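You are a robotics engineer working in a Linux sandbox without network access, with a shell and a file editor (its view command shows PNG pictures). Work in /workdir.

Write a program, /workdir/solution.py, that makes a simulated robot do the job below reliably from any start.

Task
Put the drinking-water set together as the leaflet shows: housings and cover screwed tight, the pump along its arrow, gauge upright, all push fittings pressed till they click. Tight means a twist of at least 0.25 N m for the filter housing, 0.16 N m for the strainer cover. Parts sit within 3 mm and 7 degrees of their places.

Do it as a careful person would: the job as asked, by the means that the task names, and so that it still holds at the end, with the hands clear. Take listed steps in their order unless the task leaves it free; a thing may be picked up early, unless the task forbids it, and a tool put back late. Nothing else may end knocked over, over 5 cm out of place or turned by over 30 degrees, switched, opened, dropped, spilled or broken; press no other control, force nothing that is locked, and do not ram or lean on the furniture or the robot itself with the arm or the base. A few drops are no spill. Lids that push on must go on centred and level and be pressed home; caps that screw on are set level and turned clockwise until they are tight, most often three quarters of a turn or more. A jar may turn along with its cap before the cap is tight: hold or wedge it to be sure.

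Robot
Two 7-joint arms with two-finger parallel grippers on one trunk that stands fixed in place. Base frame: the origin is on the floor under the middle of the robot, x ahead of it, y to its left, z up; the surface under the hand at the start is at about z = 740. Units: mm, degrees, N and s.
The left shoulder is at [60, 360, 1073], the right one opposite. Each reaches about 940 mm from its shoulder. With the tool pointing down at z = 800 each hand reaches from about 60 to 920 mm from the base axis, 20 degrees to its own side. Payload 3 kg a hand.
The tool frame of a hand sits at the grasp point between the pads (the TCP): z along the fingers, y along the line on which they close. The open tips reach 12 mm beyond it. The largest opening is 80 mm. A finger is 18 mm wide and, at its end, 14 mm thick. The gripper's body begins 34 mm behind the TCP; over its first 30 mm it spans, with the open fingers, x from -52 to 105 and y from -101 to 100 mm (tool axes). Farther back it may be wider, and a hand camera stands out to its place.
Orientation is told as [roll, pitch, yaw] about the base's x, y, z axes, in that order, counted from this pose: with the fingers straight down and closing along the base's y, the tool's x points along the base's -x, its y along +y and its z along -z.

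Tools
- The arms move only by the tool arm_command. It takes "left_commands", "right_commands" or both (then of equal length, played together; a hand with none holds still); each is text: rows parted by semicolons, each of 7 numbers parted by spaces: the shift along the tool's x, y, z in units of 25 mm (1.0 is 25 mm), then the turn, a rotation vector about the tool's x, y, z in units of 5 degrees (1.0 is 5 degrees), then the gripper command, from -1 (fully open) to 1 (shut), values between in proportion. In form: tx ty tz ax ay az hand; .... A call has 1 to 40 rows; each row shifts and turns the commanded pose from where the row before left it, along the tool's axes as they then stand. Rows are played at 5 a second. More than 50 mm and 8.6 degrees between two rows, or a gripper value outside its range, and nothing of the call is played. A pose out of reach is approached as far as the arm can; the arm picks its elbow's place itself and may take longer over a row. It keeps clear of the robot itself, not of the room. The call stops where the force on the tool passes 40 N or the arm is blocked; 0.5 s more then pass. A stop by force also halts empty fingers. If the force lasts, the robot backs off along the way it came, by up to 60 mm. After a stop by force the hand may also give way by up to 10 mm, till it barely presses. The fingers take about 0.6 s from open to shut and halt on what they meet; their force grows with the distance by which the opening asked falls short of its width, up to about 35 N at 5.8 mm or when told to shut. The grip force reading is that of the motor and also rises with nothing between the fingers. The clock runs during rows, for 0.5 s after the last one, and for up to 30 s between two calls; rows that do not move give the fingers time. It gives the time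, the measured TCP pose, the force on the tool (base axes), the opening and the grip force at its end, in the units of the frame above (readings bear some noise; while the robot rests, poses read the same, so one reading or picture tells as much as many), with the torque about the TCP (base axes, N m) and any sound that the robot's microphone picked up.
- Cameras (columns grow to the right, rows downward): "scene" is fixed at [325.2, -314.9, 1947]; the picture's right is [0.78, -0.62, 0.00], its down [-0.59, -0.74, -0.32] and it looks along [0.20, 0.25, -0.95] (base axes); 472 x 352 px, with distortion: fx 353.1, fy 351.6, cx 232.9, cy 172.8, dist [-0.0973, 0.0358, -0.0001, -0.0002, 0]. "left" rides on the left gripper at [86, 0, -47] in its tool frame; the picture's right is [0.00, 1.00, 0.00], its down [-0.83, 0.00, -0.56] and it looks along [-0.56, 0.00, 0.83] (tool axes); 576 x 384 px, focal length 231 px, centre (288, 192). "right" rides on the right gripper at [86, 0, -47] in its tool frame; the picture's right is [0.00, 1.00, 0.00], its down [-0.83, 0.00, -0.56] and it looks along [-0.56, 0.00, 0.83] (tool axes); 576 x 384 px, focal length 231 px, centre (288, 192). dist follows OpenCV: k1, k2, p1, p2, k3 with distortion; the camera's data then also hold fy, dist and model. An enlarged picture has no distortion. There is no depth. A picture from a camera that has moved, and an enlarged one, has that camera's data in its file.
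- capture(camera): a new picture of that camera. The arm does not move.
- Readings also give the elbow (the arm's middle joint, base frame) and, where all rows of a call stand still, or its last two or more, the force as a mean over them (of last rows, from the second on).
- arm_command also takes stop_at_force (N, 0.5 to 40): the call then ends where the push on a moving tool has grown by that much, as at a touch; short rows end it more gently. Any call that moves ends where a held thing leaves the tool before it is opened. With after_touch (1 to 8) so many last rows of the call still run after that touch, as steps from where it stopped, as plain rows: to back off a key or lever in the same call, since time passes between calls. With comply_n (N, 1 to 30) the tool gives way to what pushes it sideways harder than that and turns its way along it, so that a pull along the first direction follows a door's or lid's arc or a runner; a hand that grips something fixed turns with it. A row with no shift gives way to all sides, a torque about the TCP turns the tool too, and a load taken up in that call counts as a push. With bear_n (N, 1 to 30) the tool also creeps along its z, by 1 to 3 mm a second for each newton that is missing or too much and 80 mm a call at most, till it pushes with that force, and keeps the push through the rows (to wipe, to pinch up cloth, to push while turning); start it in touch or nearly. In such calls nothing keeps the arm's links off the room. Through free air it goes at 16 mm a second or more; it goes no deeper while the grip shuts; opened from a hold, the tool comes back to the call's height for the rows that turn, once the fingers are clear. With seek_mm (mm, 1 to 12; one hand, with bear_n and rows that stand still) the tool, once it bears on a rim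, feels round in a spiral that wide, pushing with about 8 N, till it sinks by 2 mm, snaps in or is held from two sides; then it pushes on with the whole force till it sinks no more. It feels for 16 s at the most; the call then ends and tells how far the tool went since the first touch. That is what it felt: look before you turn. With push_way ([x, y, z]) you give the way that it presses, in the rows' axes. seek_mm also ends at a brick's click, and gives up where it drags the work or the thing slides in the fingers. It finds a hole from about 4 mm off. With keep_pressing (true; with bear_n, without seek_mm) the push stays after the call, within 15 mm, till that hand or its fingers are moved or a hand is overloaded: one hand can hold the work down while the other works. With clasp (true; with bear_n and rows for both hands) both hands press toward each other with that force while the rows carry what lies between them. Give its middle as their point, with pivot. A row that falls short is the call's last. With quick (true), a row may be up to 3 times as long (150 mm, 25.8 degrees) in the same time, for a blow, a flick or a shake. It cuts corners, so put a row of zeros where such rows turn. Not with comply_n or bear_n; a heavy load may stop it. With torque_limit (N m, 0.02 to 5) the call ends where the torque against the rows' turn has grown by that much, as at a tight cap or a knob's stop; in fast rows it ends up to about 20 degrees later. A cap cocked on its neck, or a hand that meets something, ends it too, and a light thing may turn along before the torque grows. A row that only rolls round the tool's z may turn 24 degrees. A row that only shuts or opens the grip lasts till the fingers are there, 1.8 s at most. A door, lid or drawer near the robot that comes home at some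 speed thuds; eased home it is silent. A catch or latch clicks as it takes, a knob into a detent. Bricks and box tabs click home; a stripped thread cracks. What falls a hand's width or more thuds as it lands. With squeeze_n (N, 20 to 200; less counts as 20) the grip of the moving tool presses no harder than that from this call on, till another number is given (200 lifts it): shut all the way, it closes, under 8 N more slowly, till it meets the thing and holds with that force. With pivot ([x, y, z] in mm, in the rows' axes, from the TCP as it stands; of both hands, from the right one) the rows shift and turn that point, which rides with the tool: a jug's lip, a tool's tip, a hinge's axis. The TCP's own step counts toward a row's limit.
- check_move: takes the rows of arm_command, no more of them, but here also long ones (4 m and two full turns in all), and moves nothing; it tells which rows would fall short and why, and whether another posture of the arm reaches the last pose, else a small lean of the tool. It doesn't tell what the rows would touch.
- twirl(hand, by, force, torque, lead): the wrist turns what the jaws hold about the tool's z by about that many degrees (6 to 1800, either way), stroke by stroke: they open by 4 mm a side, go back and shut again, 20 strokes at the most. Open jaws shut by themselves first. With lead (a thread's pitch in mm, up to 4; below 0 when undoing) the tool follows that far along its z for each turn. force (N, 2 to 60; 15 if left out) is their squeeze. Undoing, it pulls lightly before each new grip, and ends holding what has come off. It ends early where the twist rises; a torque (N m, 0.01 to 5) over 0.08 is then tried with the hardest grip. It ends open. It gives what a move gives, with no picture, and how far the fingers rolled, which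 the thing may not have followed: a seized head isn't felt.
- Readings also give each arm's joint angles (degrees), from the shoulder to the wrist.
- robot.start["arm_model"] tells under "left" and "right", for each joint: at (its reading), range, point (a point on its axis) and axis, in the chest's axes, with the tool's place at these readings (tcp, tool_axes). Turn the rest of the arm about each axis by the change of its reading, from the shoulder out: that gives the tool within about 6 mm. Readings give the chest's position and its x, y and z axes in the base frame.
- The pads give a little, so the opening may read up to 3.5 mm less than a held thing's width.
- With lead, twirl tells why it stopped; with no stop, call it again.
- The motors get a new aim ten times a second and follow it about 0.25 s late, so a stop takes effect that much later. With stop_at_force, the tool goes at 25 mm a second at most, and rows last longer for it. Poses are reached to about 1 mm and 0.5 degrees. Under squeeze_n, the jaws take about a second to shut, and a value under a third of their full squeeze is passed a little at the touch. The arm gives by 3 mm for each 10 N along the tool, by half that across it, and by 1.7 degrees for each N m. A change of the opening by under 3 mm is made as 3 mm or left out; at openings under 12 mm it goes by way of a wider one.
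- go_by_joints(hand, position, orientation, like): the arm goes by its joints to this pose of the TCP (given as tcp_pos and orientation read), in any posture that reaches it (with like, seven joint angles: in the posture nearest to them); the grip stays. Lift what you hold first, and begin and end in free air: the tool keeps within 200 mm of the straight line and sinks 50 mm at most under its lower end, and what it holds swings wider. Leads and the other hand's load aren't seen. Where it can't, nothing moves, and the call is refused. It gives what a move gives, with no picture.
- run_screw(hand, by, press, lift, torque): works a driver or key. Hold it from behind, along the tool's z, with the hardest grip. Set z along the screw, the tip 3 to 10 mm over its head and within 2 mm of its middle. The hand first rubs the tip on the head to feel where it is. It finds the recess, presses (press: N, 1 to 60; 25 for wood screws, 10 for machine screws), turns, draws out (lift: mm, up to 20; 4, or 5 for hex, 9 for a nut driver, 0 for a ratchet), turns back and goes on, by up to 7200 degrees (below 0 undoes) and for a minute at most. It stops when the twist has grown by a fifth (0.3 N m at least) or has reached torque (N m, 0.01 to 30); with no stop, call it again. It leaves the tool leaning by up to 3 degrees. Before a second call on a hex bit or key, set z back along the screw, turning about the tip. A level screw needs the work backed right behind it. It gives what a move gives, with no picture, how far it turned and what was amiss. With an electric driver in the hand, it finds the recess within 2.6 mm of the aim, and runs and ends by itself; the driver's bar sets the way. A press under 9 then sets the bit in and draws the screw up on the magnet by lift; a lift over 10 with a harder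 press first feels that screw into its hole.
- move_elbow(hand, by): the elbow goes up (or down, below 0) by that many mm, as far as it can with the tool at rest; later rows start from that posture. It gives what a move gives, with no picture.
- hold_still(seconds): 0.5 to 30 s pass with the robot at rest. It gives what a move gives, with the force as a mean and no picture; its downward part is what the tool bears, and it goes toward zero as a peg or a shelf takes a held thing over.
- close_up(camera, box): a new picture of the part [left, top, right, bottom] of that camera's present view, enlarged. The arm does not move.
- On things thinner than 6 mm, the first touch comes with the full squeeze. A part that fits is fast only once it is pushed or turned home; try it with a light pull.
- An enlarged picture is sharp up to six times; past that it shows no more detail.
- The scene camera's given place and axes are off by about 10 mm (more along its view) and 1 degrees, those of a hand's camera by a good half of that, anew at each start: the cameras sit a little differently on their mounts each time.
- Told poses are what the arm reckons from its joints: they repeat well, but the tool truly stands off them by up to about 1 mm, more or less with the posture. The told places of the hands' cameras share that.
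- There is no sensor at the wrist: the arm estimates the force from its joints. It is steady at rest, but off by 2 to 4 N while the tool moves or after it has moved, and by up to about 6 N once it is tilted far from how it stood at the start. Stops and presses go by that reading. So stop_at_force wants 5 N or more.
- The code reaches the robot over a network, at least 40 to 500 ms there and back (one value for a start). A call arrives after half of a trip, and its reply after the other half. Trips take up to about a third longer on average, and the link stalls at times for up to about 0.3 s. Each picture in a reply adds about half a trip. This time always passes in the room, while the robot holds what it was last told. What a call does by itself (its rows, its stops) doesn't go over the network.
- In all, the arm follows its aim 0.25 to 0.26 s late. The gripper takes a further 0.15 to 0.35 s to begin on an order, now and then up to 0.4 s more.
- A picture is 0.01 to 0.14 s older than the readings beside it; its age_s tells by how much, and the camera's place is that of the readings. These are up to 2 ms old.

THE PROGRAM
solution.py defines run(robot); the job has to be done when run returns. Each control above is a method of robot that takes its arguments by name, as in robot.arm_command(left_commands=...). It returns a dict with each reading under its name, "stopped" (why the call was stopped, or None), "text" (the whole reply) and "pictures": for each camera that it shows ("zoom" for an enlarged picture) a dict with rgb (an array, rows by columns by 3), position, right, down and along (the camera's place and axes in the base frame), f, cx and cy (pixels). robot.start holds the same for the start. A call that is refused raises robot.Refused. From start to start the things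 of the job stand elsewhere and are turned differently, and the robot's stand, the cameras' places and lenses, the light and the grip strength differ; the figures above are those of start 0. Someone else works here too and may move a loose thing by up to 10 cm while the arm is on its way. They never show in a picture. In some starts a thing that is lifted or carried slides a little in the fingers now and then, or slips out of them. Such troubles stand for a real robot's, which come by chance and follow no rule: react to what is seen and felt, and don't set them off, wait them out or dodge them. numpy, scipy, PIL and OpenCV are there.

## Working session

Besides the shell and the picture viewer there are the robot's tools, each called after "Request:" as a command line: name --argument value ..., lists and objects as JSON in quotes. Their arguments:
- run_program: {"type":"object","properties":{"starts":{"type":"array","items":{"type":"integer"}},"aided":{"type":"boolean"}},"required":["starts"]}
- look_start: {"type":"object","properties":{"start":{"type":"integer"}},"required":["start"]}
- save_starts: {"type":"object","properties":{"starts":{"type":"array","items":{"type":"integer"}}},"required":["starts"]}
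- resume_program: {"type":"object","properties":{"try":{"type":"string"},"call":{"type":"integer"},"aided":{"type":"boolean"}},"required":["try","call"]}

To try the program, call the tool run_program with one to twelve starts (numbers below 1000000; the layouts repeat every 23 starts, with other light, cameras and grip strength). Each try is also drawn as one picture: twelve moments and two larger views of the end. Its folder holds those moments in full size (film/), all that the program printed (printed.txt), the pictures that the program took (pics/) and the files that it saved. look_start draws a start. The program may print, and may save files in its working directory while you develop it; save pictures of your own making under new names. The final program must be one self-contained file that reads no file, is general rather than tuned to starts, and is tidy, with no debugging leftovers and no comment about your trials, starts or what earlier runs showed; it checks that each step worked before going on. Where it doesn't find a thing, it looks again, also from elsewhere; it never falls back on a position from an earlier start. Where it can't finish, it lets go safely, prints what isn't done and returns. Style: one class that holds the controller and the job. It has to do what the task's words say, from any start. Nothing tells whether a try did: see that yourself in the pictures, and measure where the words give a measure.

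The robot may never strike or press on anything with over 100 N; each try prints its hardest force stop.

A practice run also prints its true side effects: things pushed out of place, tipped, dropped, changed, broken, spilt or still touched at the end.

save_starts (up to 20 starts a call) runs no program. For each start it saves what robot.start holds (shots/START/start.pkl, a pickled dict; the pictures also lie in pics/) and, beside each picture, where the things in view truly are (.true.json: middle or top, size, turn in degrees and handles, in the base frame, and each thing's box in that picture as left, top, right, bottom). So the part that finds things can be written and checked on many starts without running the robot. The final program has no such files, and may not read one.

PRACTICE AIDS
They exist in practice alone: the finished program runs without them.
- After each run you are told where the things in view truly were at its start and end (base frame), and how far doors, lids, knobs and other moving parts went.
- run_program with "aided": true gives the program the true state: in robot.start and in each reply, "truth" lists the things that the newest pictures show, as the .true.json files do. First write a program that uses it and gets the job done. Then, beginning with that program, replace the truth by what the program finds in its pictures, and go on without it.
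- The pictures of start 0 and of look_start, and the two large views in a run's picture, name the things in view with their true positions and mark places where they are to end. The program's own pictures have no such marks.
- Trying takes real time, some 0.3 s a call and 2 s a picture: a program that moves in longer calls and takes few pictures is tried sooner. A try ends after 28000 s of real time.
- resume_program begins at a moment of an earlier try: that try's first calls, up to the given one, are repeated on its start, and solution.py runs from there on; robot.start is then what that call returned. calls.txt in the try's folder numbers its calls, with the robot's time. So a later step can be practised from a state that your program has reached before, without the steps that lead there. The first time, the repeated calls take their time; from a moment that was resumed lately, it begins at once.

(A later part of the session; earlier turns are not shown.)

```bash
cd /workdir; ls; wc -l src/*.py
```

```text
__pycache__
dev
pics
runs
shots
solution.py
src
start0
    15 src/00_head.py
   194 src/10_geom.py
   186 src/20_models.py
   138 src/30_fit.py
   314 src/40_find.py
   112 src/50_arm.py
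   322 src/60_room.py
   740 src/70_job.py
  2021 total
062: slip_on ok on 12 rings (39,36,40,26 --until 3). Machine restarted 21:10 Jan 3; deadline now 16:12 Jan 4
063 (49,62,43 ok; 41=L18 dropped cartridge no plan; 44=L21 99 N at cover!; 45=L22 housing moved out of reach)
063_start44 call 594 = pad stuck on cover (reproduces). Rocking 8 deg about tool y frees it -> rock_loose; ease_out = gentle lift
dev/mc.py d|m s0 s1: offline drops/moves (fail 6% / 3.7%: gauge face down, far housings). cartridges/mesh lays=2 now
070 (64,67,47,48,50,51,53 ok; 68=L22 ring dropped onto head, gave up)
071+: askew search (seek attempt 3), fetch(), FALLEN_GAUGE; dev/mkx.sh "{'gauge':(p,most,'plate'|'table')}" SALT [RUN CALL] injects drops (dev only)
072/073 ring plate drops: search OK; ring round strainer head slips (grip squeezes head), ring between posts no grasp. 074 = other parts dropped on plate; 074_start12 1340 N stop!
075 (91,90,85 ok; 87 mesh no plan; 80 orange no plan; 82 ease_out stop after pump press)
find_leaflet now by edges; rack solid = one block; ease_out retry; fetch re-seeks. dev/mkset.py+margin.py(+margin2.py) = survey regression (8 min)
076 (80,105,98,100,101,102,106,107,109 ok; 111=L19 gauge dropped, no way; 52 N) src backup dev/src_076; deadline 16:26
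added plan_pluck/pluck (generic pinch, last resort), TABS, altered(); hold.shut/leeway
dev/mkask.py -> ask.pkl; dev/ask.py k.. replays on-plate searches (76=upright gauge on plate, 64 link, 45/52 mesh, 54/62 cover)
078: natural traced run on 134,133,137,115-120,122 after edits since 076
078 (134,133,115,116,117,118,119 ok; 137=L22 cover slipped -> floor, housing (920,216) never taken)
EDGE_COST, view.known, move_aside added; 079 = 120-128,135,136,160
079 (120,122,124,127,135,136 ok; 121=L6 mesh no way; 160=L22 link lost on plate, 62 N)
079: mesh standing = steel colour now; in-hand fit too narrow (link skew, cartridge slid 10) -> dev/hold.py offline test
```

```bash
cd /workdir; cat src/00_head.py src/10_geom.py src/20_models.py
```

```text
"""Puts the drinking-water set together as its leaflet shows.

Parts are found and measured by fitting their shapes to the hand cameras' pictures. A small planner
picks grasps, and regrasps on the table, that the arms reach without touching anything else.
Units are mm, degrees and N; poses are 4 x 4 matrices in the base frame.
"""
from collections import Counter
from itertools import islice
from types import SimpleNamespace as Record

import cv2
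import numpy as np
from scipy.optimize import least_squares
from scipy.spatial.transform import Rotation

# ---------------------------------------------------------------- poses

X, Y, Z = np.eye(3)
DOWN = np.diag([-1.0, 1.0, -1.0])
inverse = np.linalg.inv


def altered(record, **changes):
    return Record(**{**vars(record), **changes})


def turn(vector):
    """Rotation matrix (or matrices) of a rotation vector in degrees."""
    return Rotation.from_rotvec(np.radians(vector)).as_matrix()


def turn_of(matrix):
    return np.degrees(Rotation.from_matrix(matrix).as_rotvec())


def pose(place=(0, 0, 0), axes=np.eye(3)):
    place, axes = np.asarray(place, float), np.asarray(axes, float)
    result = np.zeros(np.broadcast_shapes(place.shape[:-1], axes.shape[:-2]) + (4, 4))
    result[..., :3, :3], result[..., :3, 3], result[..., 3, 3] = axes, place, 1
    return result


def carry(frame, points):
    """Points of a frame (or of each of many frames) in the frame's parent."""
    points = np.asarray(points, float)
    place = frame[..., :3, 3] if points.ndim == 1 else frame[..., None, :3, 3]
    return points @ np.swapaxes(frame[..., :3, :3], -1, -2) + place


def shifted(frame, by):
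    return pose(frame[..., :3, 3] + by, frame[..., :3, :3])


def nudge(step):
    """The small motion [shift, turn]."""
    return pose(step[:3], turn(step[3:6]))


def norm(vectors):
    return np.linalg.norm(vectors, axis=-1)


def unit(vectors):
    return vectors / np.maximum(norm(vectors), 1e-9)[..., None]


def angle_between(a, b):
    return np.degrees(np.arccos(np.clip(np.sum(unit(a) * unit(b), -1), -1, 1)))


def is_near(a, b, distance, angle):
    """Whether two poses differ by no more than a distance and an angle."""
    return norm(a[:3, 3] - b[:3, 3]) <= distance and norm(turn_of(a[:3, :3].T @ b[:3, :3])) <= angle


def heading(vector):
    return np.degrees(np.arctan2(vector[..., 1], vector[..., 0]))


def wrap(angle):
    return (angle + 180) % 360 - 180


# ---------------------------------------------------------------- shapes

def rod(colour, radius, start, end, at=(0, 0), axis=2, taper=None, rims=(0, 1)):
    """A cylinder along a main axis; with taper, the radius at its end, a cone."""
    radii = radius, radius if taper is None else taper
    centre = np.insert(np.array(at, float), axis, (start + end) / 2)
    half = np.insert(np.full(2, float(max(radii))), axis, (end - start) / 2)
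    ends = [circle(radii[i], np.insert(np.array(at, float), axis, (start, end)[i]), axis) for i in (0, 1)]
    return Record(colour=colour, centre=centre, half=half, axis=axis, radii=radii,
                  rims=[ends[i] for i in rims], corners=np.vstack(ends))


def block(colour, xs, ys, zs):
    low, high = np.array([xs, ys, zs], float).T
    corners = np.where(np.indices((2, 2, 2)).reshape(3, -1).T, high, low)
    return Record(colour=colour, centre=(low + high) / 2, half=(high - low) / 2, axis=None, corners=corners)


def circle(radius, centre, axis=2, count=24):
    angles = np.linspace(0, 2 * np.pi, count, endpoint=False)
    return np.insert(radius * np.c_[np.cos(angles), np.sin(angles)], axis, 0, axis=1) + centre


def spot(colour, radius, centre, facing=1):
    """A round mark or hole on a level face."""
    return Record(colour=colour, corners=circle(radius, centre), facing=facing, round=True)


def patch(colour, corners, height):
    """A flat mark on an upper face."""
    corners = np.array([(x, y, height) for x, y in corners], float)
    return Record(colour=colour, corners=corners, facing=1, round=False)


def along_line(a, b, spacing):
    count = max(2, int(round(norm(b - a) / spacing)))
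    return a + (np.arange(count)[:, None] + 0.5) / count * (b - a), np.tile(unit(b - a), (count, 1))


def along_circle(corners, spacing):
    centre = corners.mean(0)
    u, v = corners[0] - centre, corners[len(corners) // 4] - centre
    angles = np.linspace(0, 2 * np.pi, max(10, int(round(2 * np.pi * norm(u) / spacing))), endpoint=False)[:, None]
    return centre + np.cos(angles) * u + np.sin(angles) * v, unit(np.cos(angles) * v - np.sin(angles) * u)


def shape(solids, marks=(), spacing=2.0, clear=False):
    """A rigid thing of solids and flat marks, with points and tangents along its fixed edges."""
    edges = []
    for solid in solids:
        if solid.axis is None:
            edges += [along_line(solid.corners[i], solid.corners[i | bit], spacing)
                      for i in range(8) for bit in (1, 2, 4) if not i & bit]
        else:
            edges += [along_circle(rim, spacing) for rim in solid.rims]
    for mark in marks:
        mark.bearer = np.argmin([distance_to([solid], mark.corners).max() for solid in solids])
        if mark.round:
            edges.append(along_circle(mark.corners, spacing))
        else:
            edges += [along_line(a, b, spacing) for a, b in zip(mark.corners, np.roll(mark.corners, 1, 0))]
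    hull = np.vstack([solid.corners for solid in solids])
    low, high = hull.min(0), hull.max(0)
    return Record(solids=solids, marks=marks, spacing=spacing, clear=clear, hull=hull,
                  middle=(low + high) / 2, reach=norm(hull - (low + high) / 2).max(),
                  points=np.vstack([e[0] for e in edges]), tangents=np.vstack([e[1] for e in edges]))


def crossing(solid, starts, rays, shrink=0.0):
    """How far along each ray it enters a solid and how far it leaves it; it misses where the first is greater."""
    starts, rays, half = starts - solid.centre, rays + 1e-7, np.maximum(solid.half - shrink, 0.05)
    a, b = (-half - starts) / rays, (half - starts) / rays
    enter, leave = np.minimum(a, b).max(-1), np.maximum(a, b).min(-1)
    if solid.axis is not None:
        s, d = np.delete(starts, solid.axis, -1), np.delete(rays, solid.axis, -1)
        square = (d * d).sum(-1)
        nearest = -(s * d).sum(-1) / square
        room = (min(solid.radii) - shrink) ** 2 - ((s + nearest[..., None] * d) ** 2).sum(-1)
        span = np.sign(room) * np.sqrt(np.abs(room) / square)
        enter, leave = np.maximum(enter, nearest - span), np.minimum(leave, nearest + span)
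    return enter, leave


def hidden(solids, points, eye):
    """Which points have one of the solids between themselves and the eye."""
    result = np.zeros(len(points), bool)
    for solid in solids:
        enter, leave = crossing(solid, points, eye - points, 0.3)
        result |= np.maximum(enter, 0) < np.minimum(leave, 1)
    return result


def outline(model, eye):
    """Points and tangents of a shape's edges and of its round solids' flanks as seen from the eye."""
    points, tangents = [model.points], [model.tangents]
    for solid in model.solids:
        if solid.axis is None or solid.half[solid.axis] < 0.9:
            continue
        axis = np.eye(3)[solid.axis]
        toward = (eye - solid.centre) * (1 - axis)
        cosine = np.mean(solid.radii) / max(norm(toward), 1e-6)
        if cosine < 0.9:
            for side in (-1, 1):
                out = cosine * unit(toward) + side * np.sqrt(1 - cosine ** 2) * np.cross(axis, unit(toward))
                line = along_line(solid.centre - axis * solid.half + solid.radii[0] * out,
                                  solid.centre + axis * solid.half + solid.radii[1] * out, model.spacing)
                points.append(line[0])
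                tangents.append(line[1])
    return np.vstack(points), np.vstack(tangents)


def distance_to(solids, points):
    """Signed distance of points from the nearest of the solids."""
    result = np.full(points.shape[:-1], np.inf)
    for solid in solids:
        offset = np.abs(points - solid.centre)
        if solid.axis is None:
            excess = offset - solid.half
        else:
            u, v = (i for i in range(3) if i != solid.axis)
            excess = np.stack([np.hypot(offset[..., u], offset[..., v]) - max(solid.radii),
                               offset[..., solid.axis] - solid.half[solid.axis]], -1)
        result = np.minimum(result, norm(np.maximum(excess, 0)) + np.minimum(excess.max(-1), 0))
    return result


# ---------------------------------------------------------------- the set

TABLE = 740.0
PLATE_TOP = TABLE + 23
BACK, FRONT = 42.0, -45.0
HEADS = [(BACK, 88.0), (BACK, 0.0), (BACK, -88.0)]
STRAINER, GAUGE_SOCKET, INLET, OUTLET = (FRONT, 137.0), (FRONT, -140.0), (BACK, 152.0), (BACK, -152.0)
RISERS = [(FRONT, 83.0), (FRONT, -83.0)]
THREAD_PITCH, RING_SQUASHED, RING_EASED = 3.0, 35.5, 50.0


def arrow(x, half, neck, barb, shaft, height):
    """A red arrow that points along -y."""
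    side = [(x + barb, -neck), (x + shaft, -neck), (x + shaft, half)]
    return patch("red", [(x, -half)] + side + [(2 * x - u, v) for u, v in side[::-1]], height)


def plate_shape():
    """The base plate: origin in the middle of its top, x away from the robot."""
    solids = [block("white", (-84.5, 84.5), (-179.3, 179.3), (-23, 0))]
    marks = []
    for at in HEADS:
        solids += [rod("white", 21, 0, 21, at), rod("white", 5, 21, 36, at, rims=()),
                   rod("white", 5, 36, 39, at, taper=3, rims=(1,))]
    solids += [rod("white", 13.9, 0, 12.6, STRAINER), rod("white", 8, 12.6, 24, STRAINER, rims=()),
               rod("white", 8, 24, 27, STRAINER, taper=6.2, rims=(1,))]
    for at, height in ((INLET, 20), (OUTLET, 20), (GAUGE_SOCKET, 20), (RISERS[0], 50), (RISERS[1], 50)):
        solids.append(rod("grey", 8.8, 0, height, at))
        marks.append(spot("black", 4.8, (*at, height)))
    for side in (-1, 1):
        solids += [block("grey", sorted((FRONT + side * 23, FRONT + side * 26)), (-47, 47), (0, 8)),
                   block("grey", (FRONT - 23, FRONT + 23), sorted((side * 44, side * 47)), (0, 8))]
    return shape(solids, marks, 3.0)


def tube_shape(colour, radius, bore, height, side=None, hole="black"):
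    solids = [rod(side or colour, radius, 0, height)]
    marks = [spot(colour, radius, (0, 0, height)), spot(colour, radius, (0, 0, 0), -1)] if side else []
    return shape(solids, marks + [spot(hole, bore, (0, 0, height)), spot(hole, bore, (0, 0, 0), -1)])


def mesh_shape():
    solids = [rod("black", 11.4, 0, 3, rims=(0,)), rod("steel", 11.4, 3, 31, rims=()), rod("black", 11.4, 31, 34, rims=(1,))]
    return shape(solids, [spot("black", 8.8, (0, 0, 34)), spot("black", 8.8, (0, 0, 0), -1)])


def cup_shape(radius, bore, height):
    return shape([rod("clear", radius, 0, height - 2.3), rod("clear", radius, height - 2.3, height, taper=radius - 3.6, rims=(1,)),
                  rod("clear", bore, 0, height - 4.9)], clear=True)


def stem(at=(0, 0)):
    return [rod("white", 3.3, 0, 2.2, at, taper=4.6), rod("white", 4.6, 2.2, 14, at, rims=(1,))]


def pump_shape():
    solids = [block("black", (-22, 22), (-43, 43), (0, 4)), block("black", (-17.5, 17.5), (10, 42), (4, 30)),
              rod("grey", 13, -40, 10, (0, 19.5), axis=1), block("black", (-11, 11), (-40, 40), (29, 36))]
    solids += [rod("grey", 9, 36, 50, (0, y)) for y in (-28, 28)]
    marks = [spot("black", 4.9, (0, y, 50)) for y in (-28, 28)]
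    marks += [patch("white", [(-9.3, -17.3), (9.3, -17.3), (9.3, 17.3), (-9.3, 17.3)], 36), arrow(0, 15.4, 1.8, 8.1, 2.5, 36)]
    return shape(solids, marks)


def link_shape():
    solids = [rod("blue", 5, -13.4, 13.4, (0, 30), axis=1, rims=())]
    for side in (-1, 1):
        at = (0, side * 27.5)
        solids += stem(at) + [rod("white", 8, 14, 36.7, at), rod("white", 8, 36.7, 39, at, taper=5.5, rims=(1,)),
                              rod("white", 7.5, *sorted((side * 13.4, side * 27.5)), (0, 30), axis=1, rims=(int(side < 0),))]
    return shape(solids, spacing=1.5)


def tail_shape(colour):
    barbs = [rod(colour, 5.5, z, z + 5, taper=4.4) for z in (32, 37, 42)]
    return shape(stem() + [rod(colour, 9, 14, 28), rod(colour, 4.4, 28, 32, rims=(0,))] + barbs, spacing=1.0)


def gauge_shape(marked):
    solids = stem() + [rod("grey", 7, 14, 22.5), rod("black", 19, 22.5, 37.5), rod("black", 19, 37.5, 39, taper=17.1, rims=())]
    label = patch("blue", [(-15.2, -4.8), (-10.2, -4.8), (-10.2, 4.8), (-15.2, 4.8)], 39)
    needle = patch("black", [(0.4, 0.4), (-0.4, -0.4), (-11.2, 10.6), (-10.6, 11.2)], 39)
    return shape(solids, [spot("white", 17.1, (0, 0, 39)), spot("black", 2, (0, 0, 39))] + [label, needle] * marked, 1.2)


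PLATE = plate_shape()
UPRIGHT, LYING, OVERTURNED = np.eye(3), turn(90 * Y), turn(180 * Y)


def grasps(width, opening, ways, offset=0.0, turns=(0,), roll=0, cost=0.0, at=(0, 0, 0), soft=False):
    """Tool poses in a part's frame. ways: leans from the part's axis, each with the TCP's height on that axis.

    From leans of 35 degrees on, the TCP stands off the axis, so that the fingertips clear the table when the part lies.
    Each also tells how far the jaws are shut, how far their reading may then be off the width, and where they let go.
    """
    return [Record(frame=pose(at, turn(spin * Z)) @ pose((-offset * (lean > 35), 0, height), turn(-lean * Y) @ DOWN @ turn((flip + roll) * Z)),
                   width=width, opening=opening, release=min(width + (30 if soft else 10), opening), cost=cost,
                   shut=RING_SQUASHED if soft else 0.0, leeway=20.0 if soft else 4.5)
            for lean, height in ways for spin in turns for flip in (0, 180)]


def kind(name, model, rests, spins=1, level=TABLE, solids=None, holds=(), lays=1, squeeze=200, presses=(), twin=None):
    """A sort of thing.

    rests: the ways it can lie, the usual one first; lays: how many of them it may be put down in;
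    spins: how often it repeats about its z; level: what it is expected on; holds: its grasps;
    presses: the points by which it is pressed home; twin: an axis about which it looks much the same after half a turn.
    Its record also tells, as plain, the share of its edges that has to show for it to count as seen.
    """
    twin = None if twin is None else pose(model.middle, turn(180 * twin)) @ pose(-model.middle)
    return Record(name=name, shape=model, rests=rests, spins=spins, level=level, solids=solids or model.solids,
                  holds=holds, lays=lays, squeeze=squeeze, presses=presses, twin=twin, plain=0.22 if model.clear else 0.3)


ROUND = 24
TABS = [block("white", (-12.5, 12.5), (-201.5, 201.5), (-23, -20))] + [rod("grey", 5, -20, -17, (0, y)) for y in (-190.5, 190.5)]
BASE = kind("base plate", PLATE, [UPRIGHT], solids=PLATE.solids + TABS)
LEAFLET = kind("leaflet", shape([block("paper", (0, 1), (-211, 211), (0, 302))], spacing=6), [turn(30 * Y)],
               solids=[block("paper", (-2, 150), (-216, 216), (-2, 306))])
BOARD = kind("board", shape([block("wood", (-48.5, 48.5), (-101.5, 101.5), (0, 17))], spacing=4), [UPRIGHT], 2)
RACK = kind("rack", shape([block("wood", (-123, 123), ys, (0, 8)) for ys in ((-15, -9), (9, 15))], spacing=4), [UPRIGHT], 2,
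            solids=[block("wood", (-123, 123), (-15, 15), (0, 8))])
RING = kind("seal ring", tube_shape("red", 29, 22.8, 5, hole="grey"), [UPRIGHT], ROUND, TABLE + 8,
            holds=grasps(42, 72, [(0, 6.2)], soft=True) + grasps(42, 72, [(15, 8), (30, 9), (44, 9)], cost=1.5, soft=True)
            + grasps(42, 72, [(0, 13.6), (15, 15.5)], cost=7, soft=True) + grasps(42, 63, [(0, 10), (0, 14.2), (15, 16.1), (30, 17.1)], cost=12, soft=True))
RING_WALL = Record(solids=[rod("red", 3.1, 0, 5, at[:2]) for at in circle(25.9, (0, 0, 0), count=40)])
CARTRIDGES = [kind(colour + " cartridge", tube_shape(colour, 17, 5.56, 70, side), [UPRIGHT, LYING], ROUND, lays=2, squeeze=20,
                   holds=grasps(34, 54, [(0, 55), (15, 55), (30, 55), (45, 54), (58, 52), (90, 35)])
                   + grasps(34, 43, [(0, 60), (20, 62), (45, 60), (90, 35), (125, 16)], 4, cost=2))
              for colour, side in (("white", "pale"), ("black", None), ("orange", None))]
HOUSING = kind("filter housing", cup_shape(27.5, 23, 105), [LYING, UPRIGHT, OVERTURNED], ROUND, lays=2, twin=X,
               holds=grasps(55, 78, [(0, 88), (20, 88), (42, 86), (55, 84), (90, 52)])
               + grasps(55, 66, [(42, 86), (65, 80), (90, 52), (90, 25), (90, 80), (115, 25), (138, 19)], 6, cost=2))
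MESH = kind("strainer mesh", mesh_shape(), [UPRIGHT, LYING], ROUND, lays=2, squeeze=20,
            holds=grasps(23, 44, [(0, 27), (15, 28), (30, 29), (45, 26), (90, 17)], 5.5)
            + grasps(23, 31, [(0, 36), (20, 37), (45, 31), (90, 17), (130, 10)], 5.5, cost=2))
COVER = kind("strainer cover", cup_shape(20, 15, 56), [LYING, UPRIGHT, OVERTURNED], ROUND, lays=2, twin=X,
             holds=grasps(40, 62, [(0, 46), (20, 44), (42, 42), (55, 40), (90, 28)])
             + grasps(40, 50, [(42, 42), (65, 36), (90, 28), (115, 20), (138, 14)], 6, cost=2) + grasps(56, 70, [(90, 28)], 13, roll=90, cost=3))
PUMP = kind("pump", pump_shape(), [UPRIGHT, turn(99 * Y), turn(-99 * Y)], presses=[(0, 0, 36)], twin=Z,
            holds=grasps(74, 80, [(0, 49.5)]) + grasps(74, 80, [(15, 51), (30, 52), (48, 52)], 7, (0, 180), cost=0.5)
            + grasps(22, 48, [(0, 42), (15, 43), (30, 44)], turns=(90, -90), cost=2)
            + grasps(18, 40, [(48, 52)], 6, range(0, 181, 30), cost=5, at=(0, -28, 0))
            + grasps(18, 40, [(48, 52)], 6, range(180, 361, 30), cost=5, at=(0, 28, 0)))
LINK = kind("link pipe", link_shape(), [LYING, UPRIGHT, OVERTURNED], 2, presses=[(0, 0, 35), (0, 27.5, 39), (0, -27.5, 39)],
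            holds=grasps(71, 80, [(0, 30), (40, 28), (48, 28), (56, 28), (72, 27), (108, 24), (130, 23)], 9) + grasps(71, 80, [(90, 26)], 6)
            + grasps(12, 28, [(90, 30)], 6, roll=90, cost=2) + grasps(12, 28, [(90, 30)], 10, turns=(-35, -18, 18, 35), roll=90, cost=3))
TAILS = [kind(colour + " hose tail", tail_shape(colour), [LYING, UPRIGHT, OVERTURNED], ROUND, presses=[(0, 0, 47)],
              holds=grasps(18, 40, [(0, 30), (40, 25), (48, 25), (56, 25), (72, 23), (108, 20), (130, 19)], 8) + grasps(18, 40, [(90, 21)], 5)
              + grasps(18, 26, [(45, 25), (90, 21), (130, 19)], 8, cost=2) + grasps(47, 60, [(90, 23.5)], 9, roll=90, cost=3))
         for colour in ("blue", "green")]
GAUGE = kind("gauge", gauge_shape(True), [UPRIGHT, OVERTURNED, turn(55 * Y), LYING], presses=[(0, 0, 39)],
             holds=grasps(38, 58, [(0, 33)], turns=range(0, 180, 15)) + grasps(38, 58, [(18, 34), (34, 35), (50, 35)], turns=range(0, 360, 20), cost=0.3))
# A gauge that has fallen over is stood in its socket whichever way its label faces, and taken again from there.
FALLEN_GAUGE = kind("gauge", gauge_shape(False), GAUGE.rests[::-1], ROUND, lays=2,
                    holds=grasps(38, 58, [(0, 33), (18, 34), (34, 35), (50, 35)], 3)
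                    + grasps(38, 50, [(40, 35), (55, 33), (72, 31), (90, 30), (115, 22), (130, 21), (145, 21)], 3, cost=2))


def fitting(sort, at, seat, entry, finish=None, torque=0.0, release=None):
    """A step of the leaflet. Heights of the part's foot over the plate: at home, at first contact, where it is let go and where it lands."""
    release = seat if release is None else release
    return Record(sort=sort, at=at, seat=seat, entry=entry, finish=finish, torque=torque, release=release,
                  landing={"screw": release, "press": release - 1}.get(finish, seat), turns=360 * (release - seat) / THREAD_PITCH)


STEPS = ([fitting(RING, HEADS[i], 0, 39, "tuck", release=16) for i in (2, 0, 1)]
         + [fitting(sort, at, 21, 39) for sort, at in zip(CARTRIDGES, HEADS)]
         + [fitting(HOUSING, at, 6, 91, "screw", 0.5, release=15) for at in HEADS]
         + [fitting(MESH, STRAINER, 15, 27), fitting(COVER, STRAINER, 1, 49, "screw", 0.35, release=10), fitting(PUMP, (FRONT, 0), 1, 8, "press", release=2)]
         + [fitting(LINK, (FRONT, y), 37, 52, "press", release=41) for y in (55.5, -55.5)]
         + [fitting(sort, at, 6, 20, "press", release=10) for sort, at in zip(TAILS + [GAUGE], (INLET, OUTLET, GAUGE_SOCKET))])
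STEPS = [altered(step, number=number) for number, step in enumerate(STEPS)]


def last_step(sort):
    return [step for step in STEPS if step.sort.name == sort.name][-1]


def finger_solids(opening, margin=0.0):
    """The two fingers in the tool's frame."""
    return [block("hand", (-width - margin, width + margin), sorted((side * (opening / 2 + inner - margin), side * (opening / 2 + outer + margin))),
                  (back - margin, front + margin))
            for side in (-1, 1) for width, inner, outer, back, front in ((9, 0, 14, -8, 12), (10, 2, 21, -22, -8), (11, 7, 27, -36, -22))]
```

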